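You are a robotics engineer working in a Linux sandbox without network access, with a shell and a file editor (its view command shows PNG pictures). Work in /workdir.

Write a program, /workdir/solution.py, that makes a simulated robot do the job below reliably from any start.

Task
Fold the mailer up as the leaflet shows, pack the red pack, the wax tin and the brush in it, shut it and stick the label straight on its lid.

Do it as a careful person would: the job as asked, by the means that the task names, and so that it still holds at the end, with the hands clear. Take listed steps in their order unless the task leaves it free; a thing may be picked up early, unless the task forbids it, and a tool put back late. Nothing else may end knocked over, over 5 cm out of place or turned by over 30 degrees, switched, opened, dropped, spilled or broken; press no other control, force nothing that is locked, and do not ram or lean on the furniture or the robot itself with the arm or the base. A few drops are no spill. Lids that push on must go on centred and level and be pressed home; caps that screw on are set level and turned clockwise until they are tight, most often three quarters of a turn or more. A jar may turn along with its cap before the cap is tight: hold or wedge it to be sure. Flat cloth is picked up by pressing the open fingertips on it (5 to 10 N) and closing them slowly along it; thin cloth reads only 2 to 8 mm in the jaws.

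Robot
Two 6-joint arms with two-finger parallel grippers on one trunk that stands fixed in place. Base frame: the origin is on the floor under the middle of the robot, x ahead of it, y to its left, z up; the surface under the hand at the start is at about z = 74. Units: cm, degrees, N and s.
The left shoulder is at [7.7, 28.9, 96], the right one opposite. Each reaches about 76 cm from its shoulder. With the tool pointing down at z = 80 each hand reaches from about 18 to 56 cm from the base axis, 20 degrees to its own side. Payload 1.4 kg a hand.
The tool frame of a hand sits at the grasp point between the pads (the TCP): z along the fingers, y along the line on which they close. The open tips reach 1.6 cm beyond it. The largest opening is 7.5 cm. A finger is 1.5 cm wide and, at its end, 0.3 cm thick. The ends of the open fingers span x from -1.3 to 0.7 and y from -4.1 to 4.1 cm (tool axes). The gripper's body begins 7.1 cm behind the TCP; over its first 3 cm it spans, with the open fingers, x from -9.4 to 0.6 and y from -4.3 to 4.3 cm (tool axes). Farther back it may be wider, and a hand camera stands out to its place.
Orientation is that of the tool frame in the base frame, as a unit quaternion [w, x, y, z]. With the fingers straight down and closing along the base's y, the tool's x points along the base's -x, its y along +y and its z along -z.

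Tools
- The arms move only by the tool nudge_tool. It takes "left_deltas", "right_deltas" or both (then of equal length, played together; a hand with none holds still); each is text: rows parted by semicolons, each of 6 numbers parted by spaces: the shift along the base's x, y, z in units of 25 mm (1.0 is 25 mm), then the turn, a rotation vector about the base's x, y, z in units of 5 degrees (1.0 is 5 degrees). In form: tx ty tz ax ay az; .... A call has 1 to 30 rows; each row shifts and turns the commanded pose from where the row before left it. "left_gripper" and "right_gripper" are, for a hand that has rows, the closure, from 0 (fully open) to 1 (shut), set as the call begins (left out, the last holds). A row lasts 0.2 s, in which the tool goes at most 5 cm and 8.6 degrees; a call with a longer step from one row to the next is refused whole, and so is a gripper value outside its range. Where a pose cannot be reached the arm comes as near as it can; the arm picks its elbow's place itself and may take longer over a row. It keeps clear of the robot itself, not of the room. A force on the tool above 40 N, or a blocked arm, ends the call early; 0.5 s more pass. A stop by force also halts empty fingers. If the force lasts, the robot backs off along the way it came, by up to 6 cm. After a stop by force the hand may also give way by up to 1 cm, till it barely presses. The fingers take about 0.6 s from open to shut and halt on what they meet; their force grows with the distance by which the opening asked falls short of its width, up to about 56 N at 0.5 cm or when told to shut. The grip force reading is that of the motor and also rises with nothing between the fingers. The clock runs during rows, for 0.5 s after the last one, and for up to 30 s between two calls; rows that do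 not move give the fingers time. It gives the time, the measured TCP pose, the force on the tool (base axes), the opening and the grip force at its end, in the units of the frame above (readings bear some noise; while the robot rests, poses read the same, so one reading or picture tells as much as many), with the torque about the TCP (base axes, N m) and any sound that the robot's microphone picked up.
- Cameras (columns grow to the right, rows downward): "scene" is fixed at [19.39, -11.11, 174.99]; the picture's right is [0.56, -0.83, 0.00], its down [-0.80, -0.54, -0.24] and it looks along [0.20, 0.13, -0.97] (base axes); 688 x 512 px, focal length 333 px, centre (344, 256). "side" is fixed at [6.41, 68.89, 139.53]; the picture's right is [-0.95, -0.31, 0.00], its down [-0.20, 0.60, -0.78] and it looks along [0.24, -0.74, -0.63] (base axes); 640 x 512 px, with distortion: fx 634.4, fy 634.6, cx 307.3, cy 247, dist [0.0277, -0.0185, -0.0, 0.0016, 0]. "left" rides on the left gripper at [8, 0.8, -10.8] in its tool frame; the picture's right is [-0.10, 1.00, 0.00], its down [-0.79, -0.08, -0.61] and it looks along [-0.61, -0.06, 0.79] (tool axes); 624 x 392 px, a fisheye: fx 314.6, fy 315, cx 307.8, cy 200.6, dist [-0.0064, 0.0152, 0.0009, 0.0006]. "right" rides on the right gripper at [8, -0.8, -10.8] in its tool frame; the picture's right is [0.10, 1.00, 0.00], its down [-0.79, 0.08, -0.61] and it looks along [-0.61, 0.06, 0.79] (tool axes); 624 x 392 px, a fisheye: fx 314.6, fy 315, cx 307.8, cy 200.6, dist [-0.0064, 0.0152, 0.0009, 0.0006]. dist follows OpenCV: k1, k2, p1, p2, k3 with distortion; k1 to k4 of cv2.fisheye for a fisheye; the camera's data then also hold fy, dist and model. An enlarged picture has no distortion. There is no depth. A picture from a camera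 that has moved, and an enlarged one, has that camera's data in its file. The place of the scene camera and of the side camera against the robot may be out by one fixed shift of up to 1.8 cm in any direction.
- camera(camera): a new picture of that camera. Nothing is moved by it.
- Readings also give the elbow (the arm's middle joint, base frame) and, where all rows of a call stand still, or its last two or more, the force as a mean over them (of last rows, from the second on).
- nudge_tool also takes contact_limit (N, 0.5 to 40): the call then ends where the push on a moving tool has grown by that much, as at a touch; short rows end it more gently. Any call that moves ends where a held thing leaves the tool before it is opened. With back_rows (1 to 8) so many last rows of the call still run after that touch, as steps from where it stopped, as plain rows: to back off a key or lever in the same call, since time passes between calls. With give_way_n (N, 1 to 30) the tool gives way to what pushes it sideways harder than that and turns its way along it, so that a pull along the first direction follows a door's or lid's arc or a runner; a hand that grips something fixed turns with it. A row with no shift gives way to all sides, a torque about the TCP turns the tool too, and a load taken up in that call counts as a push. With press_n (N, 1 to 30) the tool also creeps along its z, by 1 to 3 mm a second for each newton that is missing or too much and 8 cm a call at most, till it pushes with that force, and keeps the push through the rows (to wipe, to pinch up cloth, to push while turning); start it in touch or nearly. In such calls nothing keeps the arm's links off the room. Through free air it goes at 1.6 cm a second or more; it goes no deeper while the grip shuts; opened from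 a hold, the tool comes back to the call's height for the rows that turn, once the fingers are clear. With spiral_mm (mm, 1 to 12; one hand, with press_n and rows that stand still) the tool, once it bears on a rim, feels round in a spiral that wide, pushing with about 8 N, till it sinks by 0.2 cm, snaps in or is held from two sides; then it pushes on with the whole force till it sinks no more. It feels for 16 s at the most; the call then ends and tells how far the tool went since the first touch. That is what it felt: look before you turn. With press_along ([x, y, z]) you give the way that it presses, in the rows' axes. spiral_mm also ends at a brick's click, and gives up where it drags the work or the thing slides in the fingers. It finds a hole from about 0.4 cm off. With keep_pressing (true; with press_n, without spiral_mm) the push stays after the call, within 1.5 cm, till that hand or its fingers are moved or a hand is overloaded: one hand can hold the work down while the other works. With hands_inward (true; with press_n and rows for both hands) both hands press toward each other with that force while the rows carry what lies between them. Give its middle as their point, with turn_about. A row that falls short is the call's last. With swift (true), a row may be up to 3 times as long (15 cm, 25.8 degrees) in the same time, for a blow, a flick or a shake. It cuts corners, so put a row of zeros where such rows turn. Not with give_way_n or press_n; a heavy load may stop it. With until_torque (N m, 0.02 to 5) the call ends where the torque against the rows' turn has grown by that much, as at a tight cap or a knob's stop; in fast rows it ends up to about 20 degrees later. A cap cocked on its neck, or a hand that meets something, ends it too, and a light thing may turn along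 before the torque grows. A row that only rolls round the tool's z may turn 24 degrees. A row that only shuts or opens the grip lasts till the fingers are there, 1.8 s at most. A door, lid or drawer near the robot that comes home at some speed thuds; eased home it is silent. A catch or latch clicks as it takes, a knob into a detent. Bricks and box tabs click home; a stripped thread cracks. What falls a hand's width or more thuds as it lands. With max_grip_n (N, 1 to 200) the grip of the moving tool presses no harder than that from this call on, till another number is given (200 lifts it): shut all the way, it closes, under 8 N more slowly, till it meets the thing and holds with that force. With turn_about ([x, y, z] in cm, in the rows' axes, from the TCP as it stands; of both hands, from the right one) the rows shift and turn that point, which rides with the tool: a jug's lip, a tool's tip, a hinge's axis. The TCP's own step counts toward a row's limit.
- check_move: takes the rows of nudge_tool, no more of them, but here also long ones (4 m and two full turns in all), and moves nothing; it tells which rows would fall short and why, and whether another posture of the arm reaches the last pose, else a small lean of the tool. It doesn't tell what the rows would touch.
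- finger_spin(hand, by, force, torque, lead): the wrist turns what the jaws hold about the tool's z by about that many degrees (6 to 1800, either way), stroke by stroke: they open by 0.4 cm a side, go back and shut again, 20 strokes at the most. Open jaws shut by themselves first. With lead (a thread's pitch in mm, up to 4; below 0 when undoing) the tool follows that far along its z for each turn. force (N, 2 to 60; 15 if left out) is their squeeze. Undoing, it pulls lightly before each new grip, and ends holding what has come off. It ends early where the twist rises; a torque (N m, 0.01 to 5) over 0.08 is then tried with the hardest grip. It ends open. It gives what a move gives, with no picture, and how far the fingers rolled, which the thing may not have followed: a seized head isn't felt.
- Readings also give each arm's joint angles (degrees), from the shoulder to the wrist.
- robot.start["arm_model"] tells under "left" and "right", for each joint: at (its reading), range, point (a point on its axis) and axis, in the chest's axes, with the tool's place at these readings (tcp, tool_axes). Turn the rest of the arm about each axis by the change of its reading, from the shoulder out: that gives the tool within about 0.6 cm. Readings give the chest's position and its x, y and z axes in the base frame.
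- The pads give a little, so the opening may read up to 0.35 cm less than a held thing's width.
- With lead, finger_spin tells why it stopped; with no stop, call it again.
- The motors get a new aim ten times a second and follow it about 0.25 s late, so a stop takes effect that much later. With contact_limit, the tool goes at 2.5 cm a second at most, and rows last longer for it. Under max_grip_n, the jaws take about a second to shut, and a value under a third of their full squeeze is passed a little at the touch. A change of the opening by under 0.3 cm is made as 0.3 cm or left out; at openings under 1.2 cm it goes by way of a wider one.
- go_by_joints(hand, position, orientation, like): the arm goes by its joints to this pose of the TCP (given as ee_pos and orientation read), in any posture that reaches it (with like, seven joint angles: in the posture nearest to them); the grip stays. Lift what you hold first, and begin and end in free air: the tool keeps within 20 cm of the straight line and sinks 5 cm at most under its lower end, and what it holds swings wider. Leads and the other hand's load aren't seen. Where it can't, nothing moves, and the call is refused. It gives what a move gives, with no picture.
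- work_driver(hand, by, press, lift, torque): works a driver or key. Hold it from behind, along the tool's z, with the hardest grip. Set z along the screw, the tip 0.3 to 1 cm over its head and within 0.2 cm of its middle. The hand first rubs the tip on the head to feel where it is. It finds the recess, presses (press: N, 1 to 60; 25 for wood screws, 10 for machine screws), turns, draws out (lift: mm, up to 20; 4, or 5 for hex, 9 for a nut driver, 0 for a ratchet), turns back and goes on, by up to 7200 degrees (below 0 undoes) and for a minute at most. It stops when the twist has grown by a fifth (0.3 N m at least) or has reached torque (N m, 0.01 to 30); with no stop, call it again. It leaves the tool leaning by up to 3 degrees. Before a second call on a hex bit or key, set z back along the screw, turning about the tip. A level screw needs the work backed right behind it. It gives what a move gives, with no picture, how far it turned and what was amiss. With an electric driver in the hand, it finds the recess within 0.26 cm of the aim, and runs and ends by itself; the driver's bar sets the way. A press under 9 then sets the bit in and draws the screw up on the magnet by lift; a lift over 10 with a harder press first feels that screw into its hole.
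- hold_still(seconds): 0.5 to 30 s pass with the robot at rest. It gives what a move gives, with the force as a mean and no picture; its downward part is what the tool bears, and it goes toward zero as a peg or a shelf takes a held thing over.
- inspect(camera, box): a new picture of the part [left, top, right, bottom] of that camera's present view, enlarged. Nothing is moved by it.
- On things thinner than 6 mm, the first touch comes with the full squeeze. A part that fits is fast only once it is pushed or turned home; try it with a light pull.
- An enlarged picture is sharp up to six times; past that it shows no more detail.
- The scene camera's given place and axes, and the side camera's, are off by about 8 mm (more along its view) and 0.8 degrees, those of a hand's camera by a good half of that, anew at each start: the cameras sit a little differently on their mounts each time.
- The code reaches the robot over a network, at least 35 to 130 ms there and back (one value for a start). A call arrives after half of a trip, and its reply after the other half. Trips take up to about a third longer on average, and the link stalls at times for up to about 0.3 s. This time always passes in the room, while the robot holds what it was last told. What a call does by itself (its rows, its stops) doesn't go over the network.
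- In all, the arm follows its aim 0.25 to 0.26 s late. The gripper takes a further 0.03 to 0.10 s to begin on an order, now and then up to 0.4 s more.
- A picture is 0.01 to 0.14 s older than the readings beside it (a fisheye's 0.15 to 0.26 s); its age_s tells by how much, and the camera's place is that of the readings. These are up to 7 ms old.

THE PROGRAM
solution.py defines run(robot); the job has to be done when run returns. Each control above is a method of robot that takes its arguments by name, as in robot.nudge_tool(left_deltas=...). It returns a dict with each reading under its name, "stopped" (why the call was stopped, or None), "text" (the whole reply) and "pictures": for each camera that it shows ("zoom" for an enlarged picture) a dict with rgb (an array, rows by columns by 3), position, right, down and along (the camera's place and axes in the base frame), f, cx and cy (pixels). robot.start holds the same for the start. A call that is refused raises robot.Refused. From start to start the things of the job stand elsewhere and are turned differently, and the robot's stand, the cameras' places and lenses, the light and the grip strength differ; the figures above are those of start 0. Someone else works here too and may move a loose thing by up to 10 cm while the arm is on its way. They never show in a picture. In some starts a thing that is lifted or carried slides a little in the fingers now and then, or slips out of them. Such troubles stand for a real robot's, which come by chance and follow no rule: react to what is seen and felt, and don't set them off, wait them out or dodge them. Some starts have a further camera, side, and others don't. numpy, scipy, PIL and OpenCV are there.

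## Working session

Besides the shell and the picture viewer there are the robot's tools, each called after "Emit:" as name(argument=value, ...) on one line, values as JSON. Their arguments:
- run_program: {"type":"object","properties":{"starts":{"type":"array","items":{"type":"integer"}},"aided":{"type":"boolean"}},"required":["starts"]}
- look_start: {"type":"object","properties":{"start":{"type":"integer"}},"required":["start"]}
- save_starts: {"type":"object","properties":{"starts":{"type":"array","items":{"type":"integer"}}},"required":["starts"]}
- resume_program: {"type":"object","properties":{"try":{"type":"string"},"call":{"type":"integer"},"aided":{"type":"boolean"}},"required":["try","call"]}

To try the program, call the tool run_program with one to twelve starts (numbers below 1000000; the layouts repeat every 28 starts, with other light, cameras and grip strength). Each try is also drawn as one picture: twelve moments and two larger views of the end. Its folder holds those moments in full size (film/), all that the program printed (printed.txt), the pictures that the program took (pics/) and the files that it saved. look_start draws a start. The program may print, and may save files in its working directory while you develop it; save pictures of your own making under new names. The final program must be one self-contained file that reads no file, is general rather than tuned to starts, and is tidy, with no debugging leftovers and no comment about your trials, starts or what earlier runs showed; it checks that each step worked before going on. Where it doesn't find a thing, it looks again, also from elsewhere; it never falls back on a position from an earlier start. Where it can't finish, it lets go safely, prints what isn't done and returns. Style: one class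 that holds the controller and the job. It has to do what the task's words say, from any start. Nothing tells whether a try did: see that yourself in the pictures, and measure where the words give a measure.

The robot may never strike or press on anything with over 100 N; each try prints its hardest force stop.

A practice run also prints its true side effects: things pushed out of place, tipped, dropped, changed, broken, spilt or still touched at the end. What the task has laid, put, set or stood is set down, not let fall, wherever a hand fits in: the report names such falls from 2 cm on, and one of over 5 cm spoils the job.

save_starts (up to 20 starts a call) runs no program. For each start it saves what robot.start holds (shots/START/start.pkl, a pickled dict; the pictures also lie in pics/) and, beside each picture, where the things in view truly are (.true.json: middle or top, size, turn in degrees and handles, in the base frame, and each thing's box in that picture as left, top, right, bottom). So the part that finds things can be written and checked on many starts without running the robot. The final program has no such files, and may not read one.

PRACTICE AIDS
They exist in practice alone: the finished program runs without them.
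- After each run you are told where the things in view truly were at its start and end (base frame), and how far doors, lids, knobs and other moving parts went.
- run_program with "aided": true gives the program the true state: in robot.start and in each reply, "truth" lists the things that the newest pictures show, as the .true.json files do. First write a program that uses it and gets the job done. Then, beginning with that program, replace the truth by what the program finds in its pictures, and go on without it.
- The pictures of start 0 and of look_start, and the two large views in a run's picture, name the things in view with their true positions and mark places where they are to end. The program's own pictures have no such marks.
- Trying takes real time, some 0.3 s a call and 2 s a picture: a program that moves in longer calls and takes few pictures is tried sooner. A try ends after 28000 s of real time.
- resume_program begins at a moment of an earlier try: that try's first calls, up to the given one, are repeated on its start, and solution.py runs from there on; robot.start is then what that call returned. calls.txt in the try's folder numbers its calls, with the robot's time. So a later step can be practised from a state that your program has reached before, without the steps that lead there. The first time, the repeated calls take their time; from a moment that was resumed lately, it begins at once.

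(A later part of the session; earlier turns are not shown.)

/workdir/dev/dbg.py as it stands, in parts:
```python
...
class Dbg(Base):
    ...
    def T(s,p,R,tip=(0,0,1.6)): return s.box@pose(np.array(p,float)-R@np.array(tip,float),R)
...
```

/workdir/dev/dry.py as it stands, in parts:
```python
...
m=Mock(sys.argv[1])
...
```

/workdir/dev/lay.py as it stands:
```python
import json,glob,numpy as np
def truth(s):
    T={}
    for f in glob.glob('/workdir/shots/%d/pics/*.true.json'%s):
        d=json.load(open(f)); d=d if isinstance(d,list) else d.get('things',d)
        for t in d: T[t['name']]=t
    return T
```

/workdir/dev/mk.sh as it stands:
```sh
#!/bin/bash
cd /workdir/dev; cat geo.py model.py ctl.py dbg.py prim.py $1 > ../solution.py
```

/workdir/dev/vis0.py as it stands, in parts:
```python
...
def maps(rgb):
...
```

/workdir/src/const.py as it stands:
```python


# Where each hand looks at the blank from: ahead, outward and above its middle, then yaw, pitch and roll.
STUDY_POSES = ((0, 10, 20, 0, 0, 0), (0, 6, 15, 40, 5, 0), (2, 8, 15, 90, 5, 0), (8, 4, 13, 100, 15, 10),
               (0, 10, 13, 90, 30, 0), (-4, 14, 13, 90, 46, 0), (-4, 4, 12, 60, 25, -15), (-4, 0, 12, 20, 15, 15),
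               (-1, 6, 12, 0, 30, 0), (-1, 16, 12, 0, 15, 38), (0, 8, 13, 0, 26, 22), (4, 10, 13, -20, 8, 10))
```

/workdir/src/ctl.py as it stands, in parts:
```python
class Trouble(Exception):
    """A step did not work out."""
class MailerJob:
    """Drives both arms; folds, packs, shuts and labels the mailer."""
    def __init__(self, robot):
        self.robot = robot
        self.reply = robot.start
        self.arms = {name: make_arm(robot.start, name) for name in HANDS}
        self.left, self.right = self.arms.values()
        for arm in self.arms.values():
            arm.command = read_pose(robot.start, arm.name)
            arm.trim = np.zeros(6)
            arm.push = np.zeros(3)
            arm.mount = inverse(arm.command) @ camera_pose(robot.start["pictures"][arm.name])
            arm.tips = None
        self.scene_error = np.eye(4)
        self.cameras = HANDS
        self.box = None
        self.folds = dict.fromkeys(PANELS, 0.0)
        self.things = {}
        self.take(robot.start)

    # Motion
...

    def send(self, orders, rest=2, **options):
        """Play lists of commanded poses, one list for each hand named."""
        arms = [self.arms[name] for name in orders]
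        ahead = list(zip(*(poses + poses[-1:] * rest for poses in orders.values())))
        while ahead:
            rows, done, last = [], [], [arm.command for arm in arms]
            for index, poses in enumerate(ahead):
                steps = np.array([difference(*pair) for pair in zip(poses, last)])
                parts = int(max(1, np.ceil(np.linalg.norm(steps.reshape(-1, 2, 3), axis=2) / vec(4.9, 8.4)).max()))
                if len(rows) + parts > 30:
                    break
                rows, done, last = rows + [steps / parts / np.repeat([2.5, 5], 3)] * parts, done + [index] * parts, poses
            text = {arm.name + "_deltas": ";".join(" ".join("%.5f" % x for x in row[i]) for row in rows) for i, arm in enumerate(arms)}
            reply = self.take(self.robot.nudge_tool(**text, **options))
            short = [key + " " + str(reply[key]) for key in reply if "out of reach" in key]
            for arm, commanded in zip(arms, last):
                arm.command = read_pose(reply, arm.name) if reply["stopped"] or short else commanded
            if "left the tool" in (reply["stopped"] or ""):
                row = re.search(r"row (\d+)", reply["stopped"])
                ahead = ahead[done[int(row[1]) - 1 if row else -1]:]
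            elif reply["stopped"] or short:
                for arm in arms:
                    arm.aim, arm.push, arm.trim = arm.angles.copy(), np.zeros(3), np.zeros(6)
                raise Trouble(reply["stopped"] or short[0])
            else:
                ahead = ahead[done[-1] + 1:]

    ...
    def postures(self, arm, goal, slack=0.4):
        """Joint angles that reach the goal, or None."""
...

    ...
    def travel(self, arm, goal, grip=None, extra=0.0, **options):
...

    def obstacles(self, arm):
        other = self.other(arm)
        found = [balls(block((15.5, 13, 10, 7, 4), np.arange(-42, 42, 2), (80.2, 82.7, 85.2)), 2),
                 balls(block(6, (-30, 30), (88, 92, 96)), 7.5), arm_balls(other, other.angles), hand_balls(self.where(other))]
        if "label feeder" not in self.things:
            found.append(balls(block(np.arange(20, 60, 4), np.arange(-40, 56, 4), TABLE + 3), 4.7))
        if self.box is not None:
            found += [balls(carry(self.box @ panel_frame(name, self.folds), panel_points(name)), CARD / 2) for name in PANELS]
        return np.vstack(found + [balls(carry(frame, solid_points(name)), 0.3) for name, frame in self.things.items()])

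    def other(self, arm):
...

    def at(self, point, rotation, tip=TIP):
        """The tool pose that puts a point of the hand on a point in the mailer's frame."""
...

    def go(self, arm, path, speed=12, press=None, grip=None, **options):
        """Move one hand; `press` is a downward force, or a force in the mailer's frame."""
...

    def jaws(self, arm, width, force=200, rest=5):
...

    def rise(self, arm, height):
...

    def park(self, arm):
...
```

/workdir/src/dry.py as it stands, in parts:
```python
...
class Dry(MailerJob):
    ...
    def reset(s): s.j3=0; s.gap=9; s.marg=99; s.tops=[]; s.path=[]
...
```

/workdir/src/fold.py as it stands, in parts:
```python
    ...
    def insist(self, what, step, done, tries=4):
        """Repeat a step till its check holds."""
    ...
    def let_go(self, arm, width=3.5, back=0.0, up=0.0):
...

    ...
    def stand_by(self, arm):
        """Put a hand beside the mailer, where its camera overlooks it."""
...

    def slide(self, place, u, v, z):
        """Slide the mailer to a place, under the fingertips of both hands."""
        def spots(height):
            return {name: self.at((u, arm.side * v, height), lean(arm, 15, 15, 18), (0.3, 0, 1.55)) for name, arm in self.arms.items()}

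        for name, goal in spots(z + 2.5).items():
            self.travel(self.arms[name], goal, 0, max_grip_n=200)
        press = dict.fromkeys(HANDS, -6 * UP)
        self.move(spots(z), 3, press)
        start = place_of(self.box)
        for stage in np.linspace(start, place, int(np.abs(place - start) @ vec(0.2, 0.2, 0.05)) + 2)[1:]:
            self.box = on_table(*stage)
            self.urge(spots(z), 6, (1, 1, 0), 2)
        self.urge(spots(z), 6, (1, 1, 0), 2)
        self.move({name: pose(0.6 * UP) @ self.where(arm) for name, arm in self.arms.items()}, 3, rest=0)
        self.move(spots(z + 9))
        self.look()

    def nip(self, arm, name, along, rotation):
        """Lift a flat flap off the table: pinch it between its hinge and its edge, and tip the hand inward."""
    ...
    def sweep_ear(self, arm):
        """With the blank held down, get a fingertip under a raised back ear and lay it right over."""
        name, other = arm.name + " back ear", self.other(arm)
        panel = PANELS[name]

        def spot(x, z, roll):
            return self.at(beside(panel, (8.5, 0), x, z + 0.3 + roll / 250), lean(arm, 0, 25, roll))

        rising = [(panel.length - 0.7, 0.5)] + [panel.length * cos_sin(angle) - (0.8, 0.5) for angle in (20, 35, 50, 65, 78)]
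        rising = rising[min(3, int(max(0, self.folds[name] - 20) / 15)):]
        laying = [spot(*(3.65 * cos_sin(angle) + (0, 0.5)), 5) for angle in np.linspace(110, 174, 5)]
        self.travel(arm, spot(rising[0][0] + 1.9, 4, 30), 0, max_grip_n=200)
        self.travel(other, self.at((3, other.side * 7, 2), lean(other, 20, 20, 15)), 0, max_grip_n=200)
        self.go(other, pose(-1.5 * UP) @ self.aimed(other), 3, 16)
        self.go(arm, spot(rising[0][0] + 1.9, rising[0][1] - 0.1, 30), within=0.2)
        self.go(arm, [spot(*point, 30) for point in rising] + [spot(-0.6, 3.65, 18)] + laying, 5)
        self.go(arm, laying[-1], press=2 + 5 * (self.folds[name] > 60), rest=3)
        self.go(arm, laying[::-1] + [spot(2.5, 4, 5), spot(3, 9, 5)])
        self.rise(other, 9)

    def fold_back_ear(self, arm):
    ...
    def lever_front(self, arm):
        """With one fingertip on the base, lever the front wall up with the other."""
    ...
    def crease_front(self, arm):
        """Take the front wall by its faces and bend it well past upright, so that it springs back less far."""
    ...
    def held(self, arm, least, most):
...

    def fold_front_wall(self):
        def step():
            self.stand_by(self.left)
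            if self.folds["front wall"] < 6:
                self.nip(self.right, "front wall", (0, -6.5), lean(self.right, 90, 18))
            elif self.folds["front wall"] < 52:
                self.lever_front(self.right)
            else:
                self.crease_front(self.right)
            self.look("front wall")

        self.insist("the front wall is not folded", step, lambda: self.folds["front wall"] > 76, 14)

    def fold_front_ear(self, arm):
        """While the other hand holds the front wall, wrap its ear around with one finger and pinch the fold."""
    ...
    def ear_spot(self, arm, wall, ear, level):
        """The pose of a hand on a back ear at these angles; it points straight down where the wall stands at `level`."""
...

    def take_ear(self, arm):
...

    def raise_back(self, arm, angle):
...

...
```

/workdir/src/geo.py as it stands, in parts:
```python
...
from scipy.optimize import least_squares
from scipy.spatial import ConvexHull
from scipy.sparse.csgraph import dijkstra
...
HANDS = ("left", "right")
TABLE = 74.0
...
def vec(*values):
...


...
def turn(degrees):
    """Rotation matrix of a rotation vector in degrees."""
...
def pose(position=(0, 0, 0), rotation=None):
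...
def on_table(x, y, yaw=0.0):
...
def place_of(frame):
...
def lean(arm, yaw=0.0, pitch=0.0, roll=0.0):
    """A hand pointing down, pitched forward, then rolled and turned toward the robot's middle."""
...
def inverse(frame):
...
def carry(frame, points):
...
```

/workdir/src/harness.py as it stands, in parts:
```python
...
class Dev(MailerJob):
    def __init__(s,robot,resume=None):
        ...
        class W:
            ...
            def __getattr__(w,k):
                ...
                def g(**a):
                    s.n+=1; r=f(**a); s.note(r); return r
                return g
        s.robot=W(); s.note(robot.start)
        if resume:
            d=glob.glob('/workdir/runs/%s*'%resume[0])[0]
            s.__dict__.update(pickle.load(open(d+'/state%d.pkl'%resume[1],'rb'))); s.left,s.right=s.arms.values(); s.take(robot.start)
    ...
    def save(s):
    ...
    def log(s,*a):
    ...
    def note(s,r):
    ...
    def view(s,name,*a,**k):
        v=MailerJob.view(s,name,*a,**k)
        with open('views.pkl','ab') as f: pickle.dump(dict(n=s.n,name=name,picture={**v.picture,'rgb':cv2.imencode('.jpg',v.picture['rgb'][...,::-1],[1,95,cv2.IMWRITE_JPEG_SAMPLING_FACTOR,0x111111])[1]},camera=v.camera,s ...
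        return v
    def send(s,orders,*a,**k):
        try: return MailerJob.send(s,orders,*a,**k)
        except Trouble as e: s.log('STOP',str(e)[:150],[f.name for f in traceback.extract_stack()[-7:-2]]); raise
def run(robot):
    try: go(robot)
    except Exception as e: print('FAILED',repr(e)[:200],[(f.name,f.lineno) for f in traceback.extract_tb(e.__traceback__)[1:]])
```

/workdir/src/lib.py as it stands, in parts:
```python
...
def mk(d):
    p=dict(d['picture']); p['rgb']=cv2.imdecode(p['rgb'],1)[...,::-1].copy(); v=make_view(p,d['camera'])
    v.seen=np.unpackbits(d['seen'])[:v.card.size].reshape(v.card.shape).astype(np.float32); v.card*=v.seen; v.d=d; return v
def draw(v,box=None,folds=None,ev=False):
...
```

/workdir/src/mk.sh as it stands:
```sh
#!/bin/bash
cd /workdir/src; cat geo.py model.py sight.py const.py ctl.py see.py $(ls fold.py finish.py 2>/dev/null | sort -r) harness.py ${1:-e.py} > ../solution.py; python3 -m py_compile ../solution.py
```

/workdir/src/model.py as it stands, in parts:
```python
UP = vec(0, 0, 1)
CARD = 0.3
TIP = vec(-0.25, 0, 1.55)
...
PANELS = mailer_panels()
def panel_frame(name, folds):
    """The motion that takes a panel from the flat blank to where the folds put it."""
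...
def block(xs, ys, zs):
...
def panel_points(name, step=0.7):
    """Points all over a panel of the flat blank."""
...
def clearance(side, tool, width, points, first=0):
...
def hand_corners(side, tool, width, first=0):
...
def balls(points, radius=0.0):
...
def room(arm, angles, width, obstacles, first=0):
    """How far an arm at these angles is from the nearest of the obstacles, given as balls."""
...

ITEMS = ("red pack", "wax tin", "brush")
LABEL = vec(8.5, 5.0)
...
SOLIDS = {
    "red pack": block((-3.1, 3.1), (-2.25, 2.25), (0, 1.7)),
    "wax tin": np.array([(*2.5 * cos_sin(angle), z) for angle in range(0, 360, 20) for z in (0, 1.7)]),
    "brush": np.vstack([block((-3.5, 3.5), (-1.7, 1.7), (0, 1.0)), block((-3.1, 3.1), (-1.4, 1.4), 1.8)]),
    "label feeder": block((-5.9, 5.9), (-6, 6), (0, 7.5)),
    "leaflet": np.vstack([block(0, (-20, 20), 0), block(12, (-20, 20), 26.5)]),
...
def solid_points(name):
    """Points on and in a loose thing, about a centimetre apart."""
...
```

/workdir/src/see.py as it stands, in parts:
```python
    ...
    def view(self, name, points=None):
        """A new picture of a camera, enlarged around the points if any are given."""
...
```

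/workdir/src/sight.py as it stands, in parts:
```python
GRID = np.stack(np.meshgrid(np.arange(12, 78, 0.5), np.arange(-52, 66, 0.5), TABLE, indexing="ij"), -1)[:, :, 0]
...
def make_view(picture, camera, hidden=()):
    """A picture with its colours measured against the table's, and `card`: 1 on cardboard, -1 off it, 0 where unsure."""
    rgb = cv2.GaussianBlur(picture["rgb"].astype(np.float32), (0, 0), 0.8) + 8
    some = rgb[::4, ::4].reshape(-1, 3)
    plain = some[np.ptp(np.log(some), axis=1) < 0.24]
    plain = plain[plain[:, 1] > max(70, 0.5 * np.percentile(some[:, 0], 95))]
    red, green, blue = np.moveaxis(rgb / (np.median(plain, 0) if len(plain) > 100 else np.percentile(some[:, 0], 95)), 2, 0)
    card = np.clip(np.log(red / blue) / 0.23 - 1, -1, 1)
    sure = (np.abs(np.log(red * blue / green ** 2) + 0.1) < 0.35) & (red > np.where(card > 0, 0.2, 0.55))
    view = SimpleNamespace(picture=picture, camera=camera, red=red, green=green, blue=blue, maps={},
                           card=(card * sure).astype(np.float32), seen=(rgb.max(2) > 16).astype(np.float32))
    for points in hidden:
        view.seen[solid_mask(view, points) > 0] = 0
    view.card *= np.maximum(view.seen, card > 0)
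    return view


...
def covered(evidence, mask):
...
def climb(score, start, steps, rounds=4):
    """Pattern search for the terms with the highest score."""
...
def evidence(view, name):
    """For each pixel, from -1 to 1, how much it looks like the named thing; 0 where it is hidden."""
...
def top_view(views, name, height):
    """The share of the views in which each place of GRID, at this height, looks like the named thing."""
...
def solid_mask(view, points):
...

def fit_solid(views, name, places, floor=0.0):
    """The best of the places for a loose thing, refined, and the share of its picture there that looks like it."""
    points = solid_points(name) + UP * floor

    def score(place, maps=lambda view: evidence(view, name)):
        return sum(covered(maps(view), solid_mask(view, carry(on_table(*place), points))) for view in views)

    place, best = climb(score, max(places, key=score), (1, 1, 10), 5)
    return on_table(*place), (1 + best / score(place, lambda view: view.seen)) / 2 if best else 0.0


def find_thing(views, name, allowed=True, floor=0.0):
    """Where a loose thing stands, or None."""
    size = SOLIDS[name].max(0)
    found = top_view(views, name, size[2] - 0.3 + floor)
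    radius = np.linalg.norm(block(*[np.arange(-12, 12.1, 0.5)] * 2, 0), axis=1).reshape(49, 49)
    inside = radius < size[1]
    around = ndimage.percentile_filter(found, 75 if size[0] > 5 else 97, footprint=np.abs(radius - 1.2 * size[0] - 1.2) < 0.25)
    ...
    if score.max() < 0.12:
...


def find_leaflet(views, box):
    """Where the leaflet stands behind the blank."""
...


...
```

View /workdir/tmp/a.png

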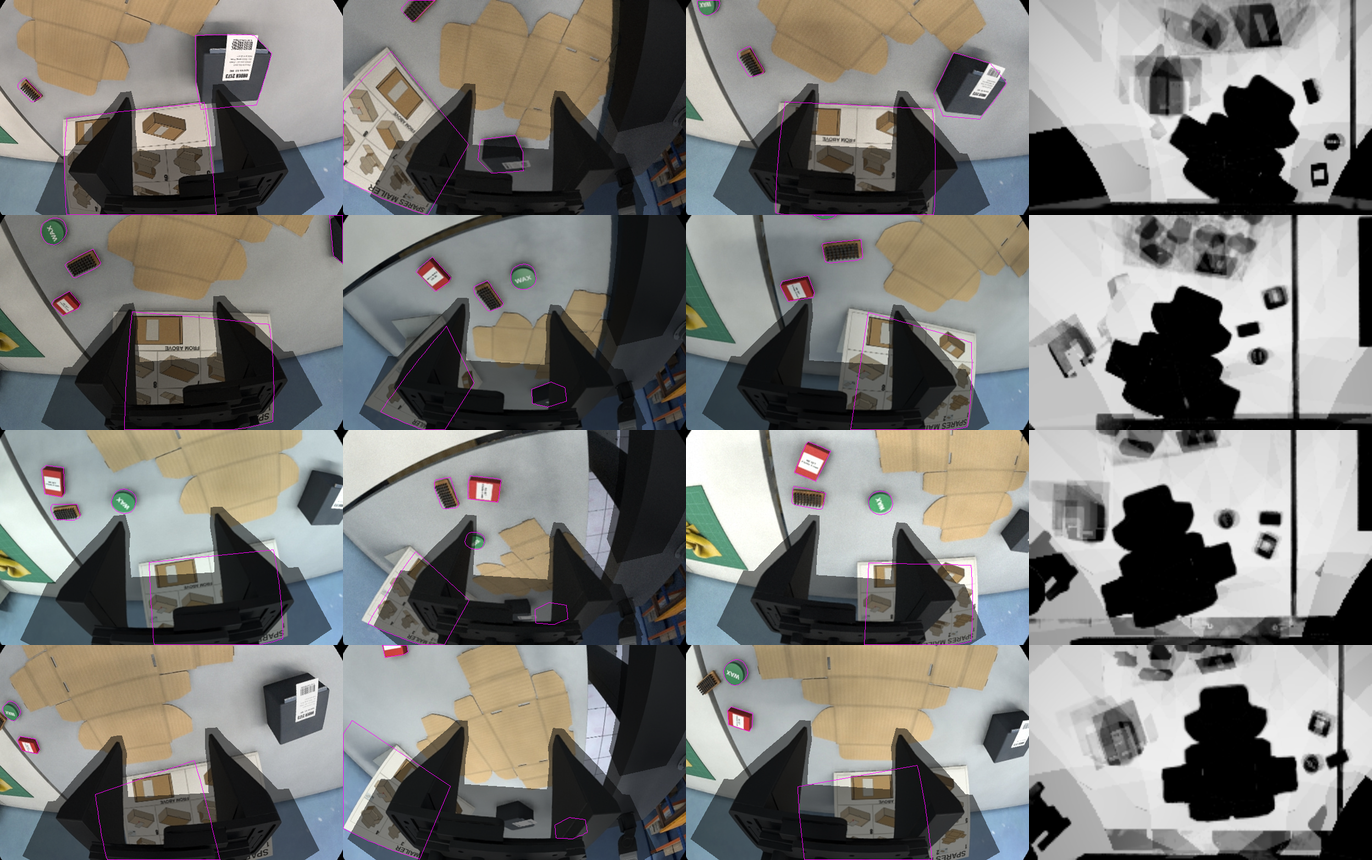

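```bash
cd /workdir/src; python3 - <<'E'
t=open('sight.py').read()
t=t.replace('''card=(card * sure).astype(np.float32), seen=(rgb.max(2) > 16).astype(np.float32))
''','''card=(card * sure).astype(np.float32), seen=np.ones(card.shape, np.float32))
    if picture.get("model") == "fisheye":
        view.seen = cv2.circle(0 * view.seen, (int(picture["cx"]), int(picture["cy"])), int(picture["f"]), 1, -1)
''')
t=t.replace("view.card *= np.maximum(view.seen, card > 0)","view.card *= np.maximum(view.seen, (card > 0) & (red > 0.45))")
a=t.index('def find_thing'); b=t.index('def find_leaflet')
t=t[:a]+'''def find_thing(views, name, allowed, floor=0.0):
    """Where a loose thing stands among the allowed places of GRID, or None."""
    size = SOLIDS[name].max(0)
    found = top_view(views, name, size[2] - 0.3 + floor)
    radius = np.linalg.norm(block(*[np.arange(-9, 9.1, 0.5)] * 2, 0), axis=1).reshape(37, 37)
    inside, ring = radius < size[1], np.abs(radius - 1.2 * size[0] - 1.2) < 0.5
    score = cv2.filter2D(found, -1, inside / inside.sum() - 1.5 * ring / ring.sum()) * allowed
    peaks = np.argwhere((score == ndimage.maximum_filter(score, 13)) & (score > 0.1))
    fits = [fit_solid(views, name, block(*GRID[i, j, :2], np.arange(-90, 90, 20)), floor)
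            for i, j in sorted(peaks, key=lambda peak: score[tuple(peak)])[-3:]]
    frame, share = max(fits, key=lambda fit: fit[1], default=(None, 0))
    return frame if share > 0.25 else None


'''+t[b:]
a=t.index('def fit_solid'); b=t.index('def find_thing')
t=t[:a]+'''def fit_solid(views, name, places, floor=0.0):
    """The best of the places for a loose thing, refined, and how much more it looks like the thing there than around."""
    points = solid_points(name) + UP * floor

    def score(place, scale=1.0, maps=lambda view: evidence(view, name)):
        return sum(covered(maps(view), solid_mask(view, carry(on_table(*place), points * (scale, scale, 1)))) for view in views)

    place, best = climb(score, max(places, key=score), (1, 1, 10), 5)
    area, wider = (score(place, scale, lambda view: view.seen) for scale in (1.0, 1.6))
    return on_table(*place), ((best + area) / (area + 100) - 1 - (score(place, 1.6) - best) / (wider - area + 1)) / 2


'''+t[b:]
open('sight.py','w').write(t)
t=open('lib.py').read().replace("v.seen=np.unpackbits(d['seen'])[:v.card.size].reshape(v.card.shape).astype(np.float32); v.card*=v.seen","v.seen*=np.unpackbits(d['seen'])[:v.card.size].reshape(v.card.shape); v.card*=np.maximum(v.seen,(v.card>0)&(v.red>.45))")
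open('lib.py','w').write(t)
E
sed -i "s/    return frame if share > 0.25 else None/    print('  shares',[round(f[1],2) for f in fits]) #DBG\n&/" sight.py; python3 t2.py | grep -v leaflet | paste - -; sed -i '/#DBG/d' sight.py
python3 - <<'E'
import sys; sys.path.append('/workdir/dev')
from lay import *
for s in (16,6,1): print([ (n,t['centre'],t['tilt']) for n,t in truth(s).items() if 'mailer' not in n or 'leaf' in n])
E
```

```text
  shares [0.44]	1 red pack [-0.11  0.05  0.04] 0.4
  shares [0.65]	1 wax tin [-0.19  0.1  33.54] 0.7
  shares [0.3, 0.43, 0.59]	1 brush [   0.37    0.18 -178.96] 1.8
  shares [0.63, 0.63, 0.63]	1 label feeder [ 0.7  -0.06  0.04] 3.0
  shares [0.49]	14 red pack [-0.22  0.39 -2.33] 0.5
  shares [0.2, 0.18, 0.6]	14 wax tin [  0.2   -0.31 134.92] 1.7
  shares [0.23, 0.22, 0.59]	14 brush [ 0.32 -0.47  0.8 ] 2.5
  shares [0.57]	14 label feeder [ -0.19  -0.1  -92.45] 3.0
  shares [0.46]	17 red pack [  -0.08   -0.07 -178.41] 0.5
  shares [0.31, 0.62]	17 wax tin [ 0.11  0.28 24.84] 1.1
  shares [0.24, 0.46, 0.53]	17 brush [-0.12  0.34  2.21] 2.1
  shares [0.76, 0.76, 0.62]	17 label feeder [ -16.38   11.59 -111.66] 3.9
  shares [0.5]	16 red pack [0.11 0.04 0.56] 0.3
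  shares [0.66]	16 wax tin [ -0.01   0.16 -19.56] 0.5
  shares [0.23, 0.01, 0.5]	16 brush [  -0.14   -0.09 -151.19] 1.1
  shares [0.63, 0.65, 0.64]	16 label feeder [ -13.05   33.7  -147.94] 2.3
[('red pack', [53.8, -33.6, 74.8], 0), ('wax tin', [41.9, -31.0, 74.8], 0), ('brush', [43.6, -39.8, 74.9], 0), ('label', [43.7, 33.6, 81.5], 0)]
[('red pack', [37.4, -36.6, 74.8], 0), ('wax tin', [61.2, -28.1, 74.8], 0), ('brush', [52.3, -29.5, 74.9], 0), ('label', [54.4, 32.4, 81.5], 0)]
[('red pack', [24.3, -34.8, 74.8], 0), ('wax tin', [34.0, -39.0, 74.8], 0), ('brush', [49.6, -31.2, 74.9], 0), ('label', [43.6, 18.7, 81.5], 0)]
```

```bash
cd /workdir/src; cat >> const.py <<'E'
# Where each hand looks over the table from: x, distance to its own side, yaw.
SURVEY_POSES = ((32, 42, 70), (46, 38, 0), (48, 22, 70), (34, 22, 70), (40, 8, 0))
# For each stage: the best place for the mailer, and the hardest hand poses as hands, u, v outward, z, yaw, pitch, roll.
STAGES = {
    "back ears": ((38, 0, 0), ((HANDS, 8.5, 15.9, 0.7, 0, 25, 30), (HANDS, 8, 10.5, 1, 0, 18, -36), (HANDS, 6, 7.5, 0.5, 20, 20, 15))),
    "front": ((40, 1, 0), ((HANDS, -10.8, 11.8, 2.6, 90, 40, 0), (HANDS, -5.6, 4, 4, 90, 35, 0))),
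    "right side": ((40, 0, 0), ((HANDS, 8.4, 9.5, 2.4, 0, 8, 0), (HANDS, 5, 9.4, 3.7, 0, 52, 0), (["left"], -1.5, 9.4, 9, 0, 38, 0),
                                (["right"], 0, 24.5, 1.2, 0, 10, 42), (["right"], -2.3, 19, 7, 0, 16, 35))),
    "left side": ((39, -3, 0), ((["left"], 0, 24.5, 1.2, 0, 10, 42), (["left"], -2.3, 10, 2.6, 0, 18, 0), (["left"], -2.3, 19, 7, 0, 16, 35),
                                (["left"], 0, 4.4, 5, 0, 30, 18), (["right"], 0, 9.4, 4, 0, 30, 0))),
    "lid": ((38, -4, 0), ((HANDS, 5.65, 4.5, 25, 90, 35, 0), (HANDS, 10, 12, 11.8, 90, 60, 0), (["right"], 12.5, 1, 4, 90, 35, 0))),
}
E
cat >> see.py <<'E'

    def scan(self, arm):
        views = []
        for x, y, yaw in SURVEY_POSES:
            try:
                self.travel(arm, pose((x, y * arm.side, 95), lean(arm, yaw, 10)), 7.5, max_grip_n=200)
            except Trouble:
                continue
            views.append(self.view(arm.name))
        self.park(arm)
        return views

    def survey(self):
        """Find the label feeder, the leaflet and the things to pack."""
        views = self.scan(self.left) + self.scan(self.right) + [self.view(name) for name in self.cameras[:-2]]
        left = GRID[..., 1] > self.box[1, 3] + 8
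        for name in ("label feeder", *ITEMS):
            frame = find_thing(views, name, ~left if name in ITEMS else left & (GRID[..., 0] > 22))
            if frame is not None:
                self.things[name] = frame
        self.things["leaflet"] = find_leaflet(views, self.box)

    def locate(self, name):
        """Look at an item from close by; if it is not there any more, look for it all over the table."""
        arm = self.right
        for _ in range(4):
            frame = None
            if name in self.things:
                x, y, _ = place_of(self.things[name])
                yaw = np.degrees(np.arctan2(y + 29, x - 7.7)) + np.clip(6 * (40 - x), 0, 70)
                rotation = lean(arm, min(yaw, 90), np.clip(x - 42, 5, 25))
                self.travel(arm, pose(vec(x, y, TABLE + 1) - rotation @ (-0.5, 0, 11), rotation), 7.5, max_grip_n=200)
                frame = find_thing([self.view(arm.name)], name, np.hypot(GRID[..., 0] - x, GRID[..., 1] - y) < 14)
            if frame is not None and np.hypot(*(frame - self.things[name])[:2, 3]) < 2.5:
                self.things[name] = frame
                return
            self.things.pop(name, None)
            if frame is None:
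                frame = find_thing(self.scan(arm) + [self.view(camera) for camera in self.cameras[:-2]], name, True)
            if frame is not None:
                self.things[name] = frame
        raise Trouble("the %s was not found" % name)
E
cat > plan.py <<'E'

    # Making room, and packing

    def mailer_points(self, box):
        return carry(box, np.vstack([carry(panel_frame(name, self.folds), panel_points(name)) for name in PANELS]))

    def stage_poses(self, stage, box):
        for names, u, v, z, *angles in STAGES[stage][1]:
            for arm in map(self.arms.get, names):
                rotation = lean(arm, *angles)
                yield arm, box @ pose(vec(u, arm.side * v, z) - rotation @ TIP, rotation)

    def choose_place(self, stage):
        """Where the mailer is best put for a stage: clear of what must stay, and in easy reach of both arms."""
        fixed = np.vstack([carry(self.things[name], solid_points(name)) for name in ("label feeder", "leaflet")] + [CHEST])
        tree, card, best = KDTree(fixed), self.mailer_points(np.eye(4))[::3], (np.inf, None)
        places = np.vstack([place_of(self.box), block(np.arange(24, 44), np.arange(-26, 13), np.arange(-20, 31, 10))])
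        costs = (places - STAGES[stage][0]) ** 2 @ vec(0.15, 0.04, 0.015)
        costs[0] -= 2.5
        for index in np.argsort(costs):
            cost, box = costs[index], on_table(*places[index])
            if cost >= best[0]:
                break
            poses = list(self.stage_poses(stage, box))
            if tree.query(carry(box, card), distance_upper_bound=2)[0].min() < 1.5 or any(clearance(arm.side, tool, 2, fixed) < 0.8 for arm, tool in poses):
                continue
            for arm, tool in poses:
                angles = self.postures(arm, tool, 0.15) if cost < best[0] else None
                cost += np.inf if angles is None else 0.04 * max(0, angles[2] - 140) ** 2
            if cost < best[0]:
                best = cost, places[index]
        if best[1] is None:
            raise Trouble("there is no room to work on the %s" % stage)
        self.log('place', stage, best)
        return best[1]

    def make_room(self, stage):
        """Choose the mailer's place for a stage and set aside the items that would be in the way."""
        place = self.choose_place(stage)
        swept = [self.mailer_points(on_table(*stop)) for stop in np.linspace(place_of(self.box), place, 6)]
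        swept = np.vstack(swept + [hand_corners(arm.side, tool, 4) for arm, tool in self.stage_poses(stage, on_table(*place))])
        tree = KDTree(swept[swept[:, 2] < TABLE + 4, :2])
        ahead = [name for name in ITEMS if name in self.things and tree.query(carry(self.things[name], SOLIDS[name])[:, :2])[0].min() < 1.8]
        for name in sorted(ahead, key=lambda name: self.things[name][0, 3]):
            self.carry_item(name, lambda: self.spare_places(name, swept))
        return place

    def spare_places(self, name, taken):
        """Free places on the table for an item, the handiest first."""
        taken = np.vstack([taken] + [carry(frame, solid_points(other)) for other, frame in self.things.items() if other != name])
        spots = GRID[::4, ::4][ndimage.minimum_filter(self.bare, 17)[::4, ::4]][:, :2]
        spots = spots[KDTree(taken[:, :2]).query(spots)[0] > 7.5]
        return [on_table(x, y, np.degrees(np.arctan2(y + 29, x - 7.7))) for x, y in sorted(spots, key=lambda spot: np.hypot(*(spot - (53, -36))))[:30]]

    def choose_grasp(self, name, targets, pitches):
        """A hold on an item with which the right arm can take it up and set it on one of the targets."""
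        arm, frame = self.right, self.things[name]
        width, obstacles, options = min(7.5, 2 * SOLIDS[name][:, 1].max() + 2.8), self.obstacles(arm, name), []
        for spin, pitch, roll in block(np.arange(0, 360, 20 if name == "wax tin" else 180), pitches, (0, -8, 8)):
            rotation = lean(arm, 0, pitch, roll)
            grasp = pose((0.95 + abs(roll) / 40) * UP - rotation @ (-0.25, 0, 1.3), rotation)
            tool = frame @ pose(rotation=turn((0, 0, spin))) @ grasp
            angles = self.postures(arm, tool, 0.08)
            if angles is not None and room(arm, angles, width, obstacles) > 0:
                options.append((abs(roll) + abs(pitch - 30) / 5 + abs(angles[5]) / 20 + max(0, angles[2] - 135), tool, grasp))
        for _, tool, grasp in sorted(options, key=lambda option: option[0])[:6]:
            for target in targets:
                if self.postures(arm, target @ grasp, 0.08) is not None:
                    return tool, target, grasp, width
        return None

    def carry_item(self, name, targets, pitches=(5, 14, 23, 32, 42), height=4):
        """Take an item up and set it down on one of `targets()`, by way of a spare place if no one hold suits both."""
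        arm = self.right
        for _ in range(6):
            self.locate(name)
            direct = self.choose_grasp(name, targets(), pitches)
            plan = direct or self.choose_grasp(name, self.spare_places(name, self.mailer_points(self.box)), (5, 14, 23, 42, 50))
            if plan is None:
                break
            tool, target, grasp, width = plan
            try:
                self.travel(arm, pose(3 * UP) @ tool, width, within=0.2)
                self.go(arm, tool, 5)
                self.jaws(arm, 0, 14 if name == "red pack" else 28, 8)
                size = 2 * SOLIDS[name][:, 1].max()
                self.held(arm, size - 0.7, size + 0.35)
                del self.things[name]
                self.rise(arm, 3.5)
                self.travel(arm, pose(height * UP) @ target @ grasp, extra=1.5, within=0.2)
                self.go(arm, pose(1.2 * UP) @ target @ grasp, 6)
                self.go(arm, pose(0.1 * UP) @ target @ grasp, 3)
                self.held(arm, size - 0.7, size + 0.6)
                self.things[name] = target
            except Trouble:
                direct = None
            self.jaws(arm, arm.width + 1)
            self.rise(arm, height)
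            if direct:
                return
        raise Trouble("the %s could not be moved" % name)

    def pack(self):
        self.park(self.left)
        for name, v in zip(ITEMS, (5, -0.5, -5.5)):
            self.look("back wall", "lid", "tuck flap")
            self.carry_item(name, lambda: [self.box @ pose((0.3, v, CARD))], (32, 38), 8)
E
python3 - <<'E'
t=open('geo.py').read().replace("import ConvexHull","import ConvexHull, KDTree"); open('geo.py','w').write(t)
t=open('model.py').read().replace('ITEMS = (','CHEST = block((16.5, 13), np.arange(-42, 42, 1.5), (79.2, 81.5, 84, 86.2))\nITEMS = ('); open('model.py','w').write(t)
t=open('see.py').read().replace('''        self.things["leaflet"] =''','''        self.bare = top_view(views, "table", 0) > 0.5
        self.things["leaflet"] ='''); open('see.py','w').write(t)
t=open('ctl.py').read()
t=t.replace("def obstacles(self, arm):","def obstacles(self, arm, but=None):").replace("for name, frame in self.things.items()])","for name, frame in self.things.items() if name != but])")
t=t.replace("found += [balls(carry(self.box @ panel_frame(name, self.folds), panel_points(name)), CARD / 2) for name in PANELS]","found.append(balls(self.mailer_points(self.box), CARD / 2))")
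t=t.replace("        self.things = {}\n","        self.things = {}\n        self.bare = None\n")
open('ctl.py','w').write(t)
t=open('fold.py').read()
a=t.index('    def slide('); b=t.index('        for name, goal in spots(z + 2.5)')
t=t[:a]+'''    def slide(self, place):
        """Slide the blank to a place, under the fingertips of both hands."""
        if np.allclose(place, place_of(self.box)):
            return
        flat = ((0.5, 14.5), (9, 12.5), (18, 12)) if self.folds["left back ear"] < 20 else ((0.5, 14.5),)
        points = {name: min((vec(u, arm.side * v, 0.4) for u, v in flat), key=lambda point: abs(carry(self.box, point)[0] - 34))
                  for name, arm in self.arms.items()}

        def spots(height=0):
            return {name: self.at(points[name] + height * UP, lean(arm, 60, 22, 8), (0.3, 0, 1.55)) for name, arm in self.arms.items()}

'''+t[b:]
t=t.replace("spots(z + 2.5)","spots(2.5)").replace("spots(z + 9)","spots(9)").replace("spots(z)","spots()")
t=t.replace("self.at((3, other.side * 7, 2)","self.at((np.clip(37 - self.box[0, 3], 3, 7), other.side * 7.3, 2)")
a=t.index('    def fold_front_wall'); b=t.index('            self.look("front wall")')
t=t[:a]+'''    def fold_front_wall(self):
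        arm = self.right if self.box[1, 3] > -3 else self.left

        def step():
            self.stand_by(self.other(arm))
            if self.folds["front wall"] < 6:
                self.nip(arm, "front wall", (0, arm.side * 6.5), lean(arm, 90, 18))
            elif self.folds["front wall"] < 52:
                self.lever_front(arm)
            else:
                self.crease_front(arm)
'''+t[b:]
t+='''
    def lift_lid(self):
        """Where the leaflet leaves the flat lid no room, crease the back wall so that the lid stands off the table."""
        arm = self.right if self.box[1, 3] > 0 else self.left

        def step():
            self.stand_by(self.other(arm))
            wall = self.folds["back wall"]
            self.take_ear(arm)
            self.raise_back(arm, wall + 52)
            self.go(arm, self.ear_spot(arm, 0.55 * (wall + 50), 88, wall - 4), 6)
            self.let_go(arm, 3.5, 5)
            self.stand_by(arm)
            self.look("back wall")

        self.insist("the back wall is not creased", step, lambda: self.folds["back wall"] > 34 or self.choose_place("front")[0] > 37.5)

    def fold_up(self):
        self.slide(self.make_room("back ears"))
        for arm in self.arms.values():
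            self.fold_back_ear(arm)
        self.lift_lid()
        self.slide(self.make_room("front"))
        self.fold_front_wall()
        self.slide(self.make_room("front"))
        for arm in self.arms.values():
            self.fold_front_ear(arm)
        self.slide(self.make_room("right side"))
'''
open('fold.py','w').write(t)
t=open('harness.py').read()
t=t.replace('''    def send(s''','''    def ts(s):
        F={n[7:]:t['now'] for n,t in s.truth.items() if 'now' in t}; m=s.fresh.get('mailer',{})
        return '%s t%s '%(place_of(s.G@s.tbox).round(1),m.get('tilt','?'))+' '.join(''.join(w[0] for w in n.split()).upper()+'=%.0f'%a for n,a in sorted(F.items()) if abs(a-s.told.get(n,0))>1.9 and not s.told.update({n:a}))
    def peek(s,tag):
        if not s.PEEK: return
        s.fresh={}
        for c in HANDS: s.view(c)
        s.log(tag,s.left.width,s.right.width,s.ts()); s.save()
    PEEK=True
    def look(s,*names):
        s.fresh={}; s.asked=names
        for c in s.cameras: s.view(c,s.mailer_points(s.box))
        s.box=s.G@s.tbox; s.folds.update({n[7:]:t['now'] for n,t in s.fresh.items() if 'now' in t}); s.log('look',s.ts()); s.asked=None; s.save()
    def calibrate(s):
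        MailerJob.calibrate(s); s.G=s.box@inverse(s.tbox) if s.tbox is not None else None
    def send(s''')
t=t.replace("truth=s.truth),f)","truth=s.truth,fresh=s.fresh,asked=getattr(s,'asked',None),G=getattr(s,'G',None)),f)")
t=t.replace("s.n+=1; r=f(**a); s.note(r); return r","""s.n+=1; r=f(**a); s.note(r)
                    for l in r['text'].split('\\n'):
                        if 'heard' in l: s.log('SOUND',l[:80])
                    return r""")
t=t.replace("s.log('STOP',str(e)[:150],","s.log('STOP',str(e)[:110],s.left.angles[2].round(),s.right.angles[2].round(),")
t=t.replace("def run(robot):","""def _init(e,*a):
    Exception.__init__(e,*a)
    with open('log.txt','a') as f: print('  Trouble',str(e)[:100],[f.name for f in traceback.extract_stack()[-5:-1]],file=f)
Trouble.__init__=_init
def run(robot):""")
open('harness.py','w').write(t)
E
sed -i 's/see.py \$(ls.*sort -r)/see.py plan.py fold.py finish.py/' mk.sh; ./mk.sh
cat > t5.py <<'E'
from dry import *
sys.path.append('/workdir/dev'); from lay import truth
FOOT={14:56,18:60,1:60,5:61,9:57,8:61,0:62,2:64,7:64,19:64,23:61,25:64,27:63}
for n in map(int,sys.argv[1:]):
    s=Dry(n); T=truth(n); fr=lambda t:on_table(*t['centre'][:2],t['yaw']+90); s.box=fr(T['mailer']); s.things={k:fr(T[k]) for k in ITEMS}; t0=time.time()
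    if 'label' not in T: print(n,'no label'); continue
    s.things['label feeder']=fr(T['label'])@pose((4,0,0)); s.things['leaflet']=on_table(FOOT.get(n,69),0); o=''
    for k in ITEMS:
        g=s.choose_grasp(k,[on_table(38,-4)],(32,38)); o+='D' if g else 'V' if s.choose_grasp(k,[on_table(50,-36)],(5,14,23,42,50)) else '!'
    for st,f in(('back ears',{}),('front',{'left back ear':90,'right back ear':90,'back wall':40*(n in FOOT)}),('right side',{'front wall':80,'left front ear':90,'right front ear':90}),('left side',{'back wall':90,'right outer wall':90}),('lid',{'left outer wall':90})):
        s.folds.update(f)
        try: p=s.choose_place(st); s.box=on_table(*p); o+=' (%.0f %.0f %.0f)'%tuple(p)
        except Trouble: o+=' NONE'
    print(n,o,'%.0fs'%(time.time()-t0),flush=True)
E
(python3 t5.py $(seq 0 13) > ../tmp/o1 2>&1 & python3 t5.py $(seq 14 27) > ../tmp/o2 2>&1; wait); cat ../tmp/o1 ../tmp/o2
```

```text
0 !DD (32 0 0) (42 1 0) (42 1 0) (39 -11 0) (39 -11 0) 3s
1 !DD (29 -9 10) (39 -10 10) (38 -6 10) (38 -6 10) (38 -4 0) 5s
2 VDD (34 0 0) (42 1 0) (42 1 0) (39 -7 0) (39 -7 0) 5s
3 VDD (38 0 0) (39 6 0) (39 6 0) (39 -6 0) (39 -6 0) 8s
4 DDD (38 0 0) (39 6 0) (39 6 0) (38 -5 0) (38 -5 0) 5s
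5 !DD (31 0 0) (42 1 0) (42 1 0) (42 1 0) (38 -4 0) 6s
6 DDD (38 0 0) (39 6 0) (39 6 0) (39 -3 0) (39 -3 0) 6s
7 DDD (34 0 0) (42 1 0) (42 1 0) (39 -7 0) (39 -7 0) 3s
8 DDD (31 -2 0) (41 -6 0) (41 -6 0) (39 -13 0) (38 -4 0) 5s
9 DDD (27 -7 0) (39 0 0) (39 0 0) (39 -4 0) (39 -4 0) 6s
10 DD! (38 3 -7) (39 4 0) (39 4 0) (39 -6 0) (39 -6 0) 4s
11 DDD (38 0 0) (39 6 0) (39 6 0) (39 -4 0) (39 -4 0) 5s
12 DDD (36 -1 -6) (39 6 0) (39 6 0) (39 -3 0) (39 -3 0) 5s
13 DDD (38 0 0) (39 6 0) (39 6 0) (39 -3 0) (39 -3 0) 5s
14 DDD (26 -9 0) (38 9 0) (38 0 0) (38 0 0) (38 0 0) 8s
15 DDD (38 -1 0) (39 1 0) (39 1 0) (39 -12 0) (38 -4 0) 4s
16 DDD (37 -3 5) (39 3 0) (39 3 0) (39 -10 0) (39 -10 0) 4s
17 DDD (38 0 0) (39 6 0) (39 6 0) (39 -3 0) (39 -3 0) 5s
18 DDD (30 -5 0) (42 -3 0) (42 -3 0) (39 -14 10) (38 -4 0) 5s
19 !DD (34 0 0) (42 1 0) (42 1 0) (42 1 0) (38 -4 0) 5s
20 DDD (38 0 0) (39 6 0) (39 6 0) (39 -3 0) (39 -3 0) 6s
21 DD! (38 0 0) (39 6 0) (39 6 0) (38 -3 0) (38 -3 0) 5s
22 DDD (38 0 0) (39 6 0) (39 6 0) (39 -4 0) (39 -4 0) 6s
23 DDD (31 0 0) (42 -1 0) (42 -1 0) (39 -6 0) (39 -6 0) 3s
24 DDD (38 0 0) (39 6 0) (39 6 0) (39 -3 0) (39 -3 0) 6s
25 VDD (34 -3 0) (41 0 0) (41 0 0) (38 -13 0) (38 -4 0) 4s
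26 !DD (38 0 0) (39 6 0) (39 6 0) (39 -3 0) (39 -3 0) 7s
27 DDD (33 -6 0) (42 -4 0) (42 -4 0) (41 -15 -10) (38 -4 0) 4s
```

```bash
cd /workdir/src; sed -i 's/pitches=(5, 14, 23, 32, 42)/pitches=PITCHES/; s/(5, 14, 23, 42, 50))/PITCHES)/' plan.py; echo 'PITCHES = (-12, -4, 5, 14, 23, 32, 42, 50)' >> const.py
python3 - <<'E'
t=open('plan.py').read().replace("np.hypot(*(spot - (53, -36))))[:30]]","np.hypot(*(spot - (53, -36))))[:90]]"); open('plan.py','w').write(t)
E
cat > e.py <<'E'
def go(robot):
    s=Dev(robot); t=time.time()
    s.calibrate(); s.save(); s.survey(); s.save()
    for n,f in s.things.items():
        T=s.truth.get(n); s.log(n,place_of(f),T and place_of(inverse(s.G@on_table(*T['centre'][:2],T['yaw']+90))@f))
    s.fold_up(); s.save(); print(s.n,time.time()-t)
E
./mk.sh; cat > t6.py <<'E'
from dry import *
sys.path.append('/workdir/dev'); from lay import truth
fr=lambda t:on_table(*t['centre'][:2],t['yaw']+90)
for n in (0,1,5,10,19,21,26):
    s=Dry(n); T=truth(n);  s.box=fr(T['mailer']); s.things={k:fr(T[k]) for k in ITEMS}; s.things['label feeder']=fr(T['label'])@pose((4,0,0))
    print(n,[bool(s.choose_grasp(k,[on_table(50,-36),on_table(42,-36)],PITCHES)) for k in('red pack','brush')])
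s=Dry(14,False); T=truth(14);  s.box=fr(T['mailer']); s.things={k:fr(T[k]) for k in ITEMS}; s.things['label feeder']=fr(T['label'])@pose((4,0,0)); s.things['leaflet']=on_table(56,14); s.bare=GRID[...,0]>20
s.view=lambda *a:None; s.scan=lambda a:[]; import dry; dry.find_thing=lambda v,n,a:s.things[n]
def look(*N):
    for n in N: s.folds[n]=min(s.folds[n]+30,90)
    print(N,place_of(s.box),s.j3,s.gap); s.reset()
s.look=look; s.park(s.left); s.park(s.right); s.fold_up(); print({k:place_of(v) for k,v in s.things.items()})
E
rm -f ../tmp/log.txt; time python3 t6.py; cat ../tmp/log.txt
```

```text
0 [False, True]
1 [True, True]
5 [True, True]
10 [True, True]
19 [False, True]
21 [True, True]
26 [True, True]
() [ 31. -12. -10.] 134.8654747415094 2.372907467223186
('left back ear',) [ 31. -12. -10.] 116.63027203116717 6.225513695410001
('left back ear',) [ 31. -12. -10.] 137.83473479013458 3.582330894468761
('left back ear',) [ 31. -12. -10.] 137.83473479013458 3.582330894468761
('right back ear',) [ 31. -12. -10.] 128.27131708969273 6.3505720475001155
('right back ear',) [ 31. -12. -10.] 146.47963291180415 2.160389700205741
('right back ear',) [ 31. -12. -10.] 146.18400593977697 2.497736907793964
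() [ 43. -15. -10.] 146.55969651105525 2.2898716313813594
('front wall',) [ 43. -15. -10.] 104.19922005420867 6.872807997143436
('front wall',) [ 43. -15. -10.] 86.90833074565943 8.338959684544992
('front wall',) [ 43. -15. -10.] 107.18446475737824 7.131550554779338
('front wall', 'left front ear') [ 43. -15. -10.] 144.84189524317043 7.991783341175278
('front wall', 'left front ear') [ 43. -15. -10.] 144.84189524317043 7.991783341175278
('front wall', 'left front ear') [ 43. -15. -10.] 144.84189524317043 7.991783341175278
('front wall', 'right front ear') [ 43. -15. -10.] 144.9116562833939 5.28921851887106
('front wall', 'right front ear') [ 43. -15. -10.] 144.9116562833939 5.28921851887106
('front wall', 'right front ear') [ 43. -15. -10.] 144.9116562833939 5.28921851887106
() [ 32. -17.   0.] 132.64464534421336 6.604955727561748
{'label feeder': array([35.45, 51.28, 33.  ]), 'leaflet': array([56., 14.,  0.]), 'wax tin': array([ 52.  , -36.  ,  -8.98]), 'red pack': array([ 54.  , -46.  , -20.16]), 'brush': array([ 64.  , -40.  , -11.06])}
real	0m47.601s
user	0m47.632s
sys	0m0.116s
cat: ../tmp/log.txt: No such file or directory
```

```bash
cd /workdir/src; sed -i 's/PITCHES = (-12/PITCHES = (-34, -23, -12/' const.py
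python3 - <<'E'
t=open('plan.py').read().replace("        return best[1]\n","        return best\n").replace("place = self.choose_place(stage)","_, place = self.choose_place(stage)").replace('"""Where the mailer is best put for a stage: clear','"""The least cost and its place for the mailer at a stage: clear'); open('plan.py','w').write(t)
t=open('fold.py').read()
t=t.replace('''lambda: self.folds["back wall"] > 34 or self.choose_place("front")[0] > 37.5)''','''
                    lambda: self.folds["back wall"] > 34 or self.folds["back wall"] > 15 and self.choose_place("right side")[0] < 3)''').replace("step, \n","step,\n")
t=t.replace("Where the leaflet leaves the flat lid no room, crease the back wall so that the lid stands off the table.","Crease the back wall, so that the lid stands off the table and needs less room before the leaflet.")
open('fold.py','w').write(t)
E
./mk.sh; head -6 t6.py > t7.py; python3 t7.py
```

```text
0 [False, True]
1 [True, True]
5 [True, True]
10 [True, True]
19 [False, True]
21 [True, True]
26 [True, True]
```

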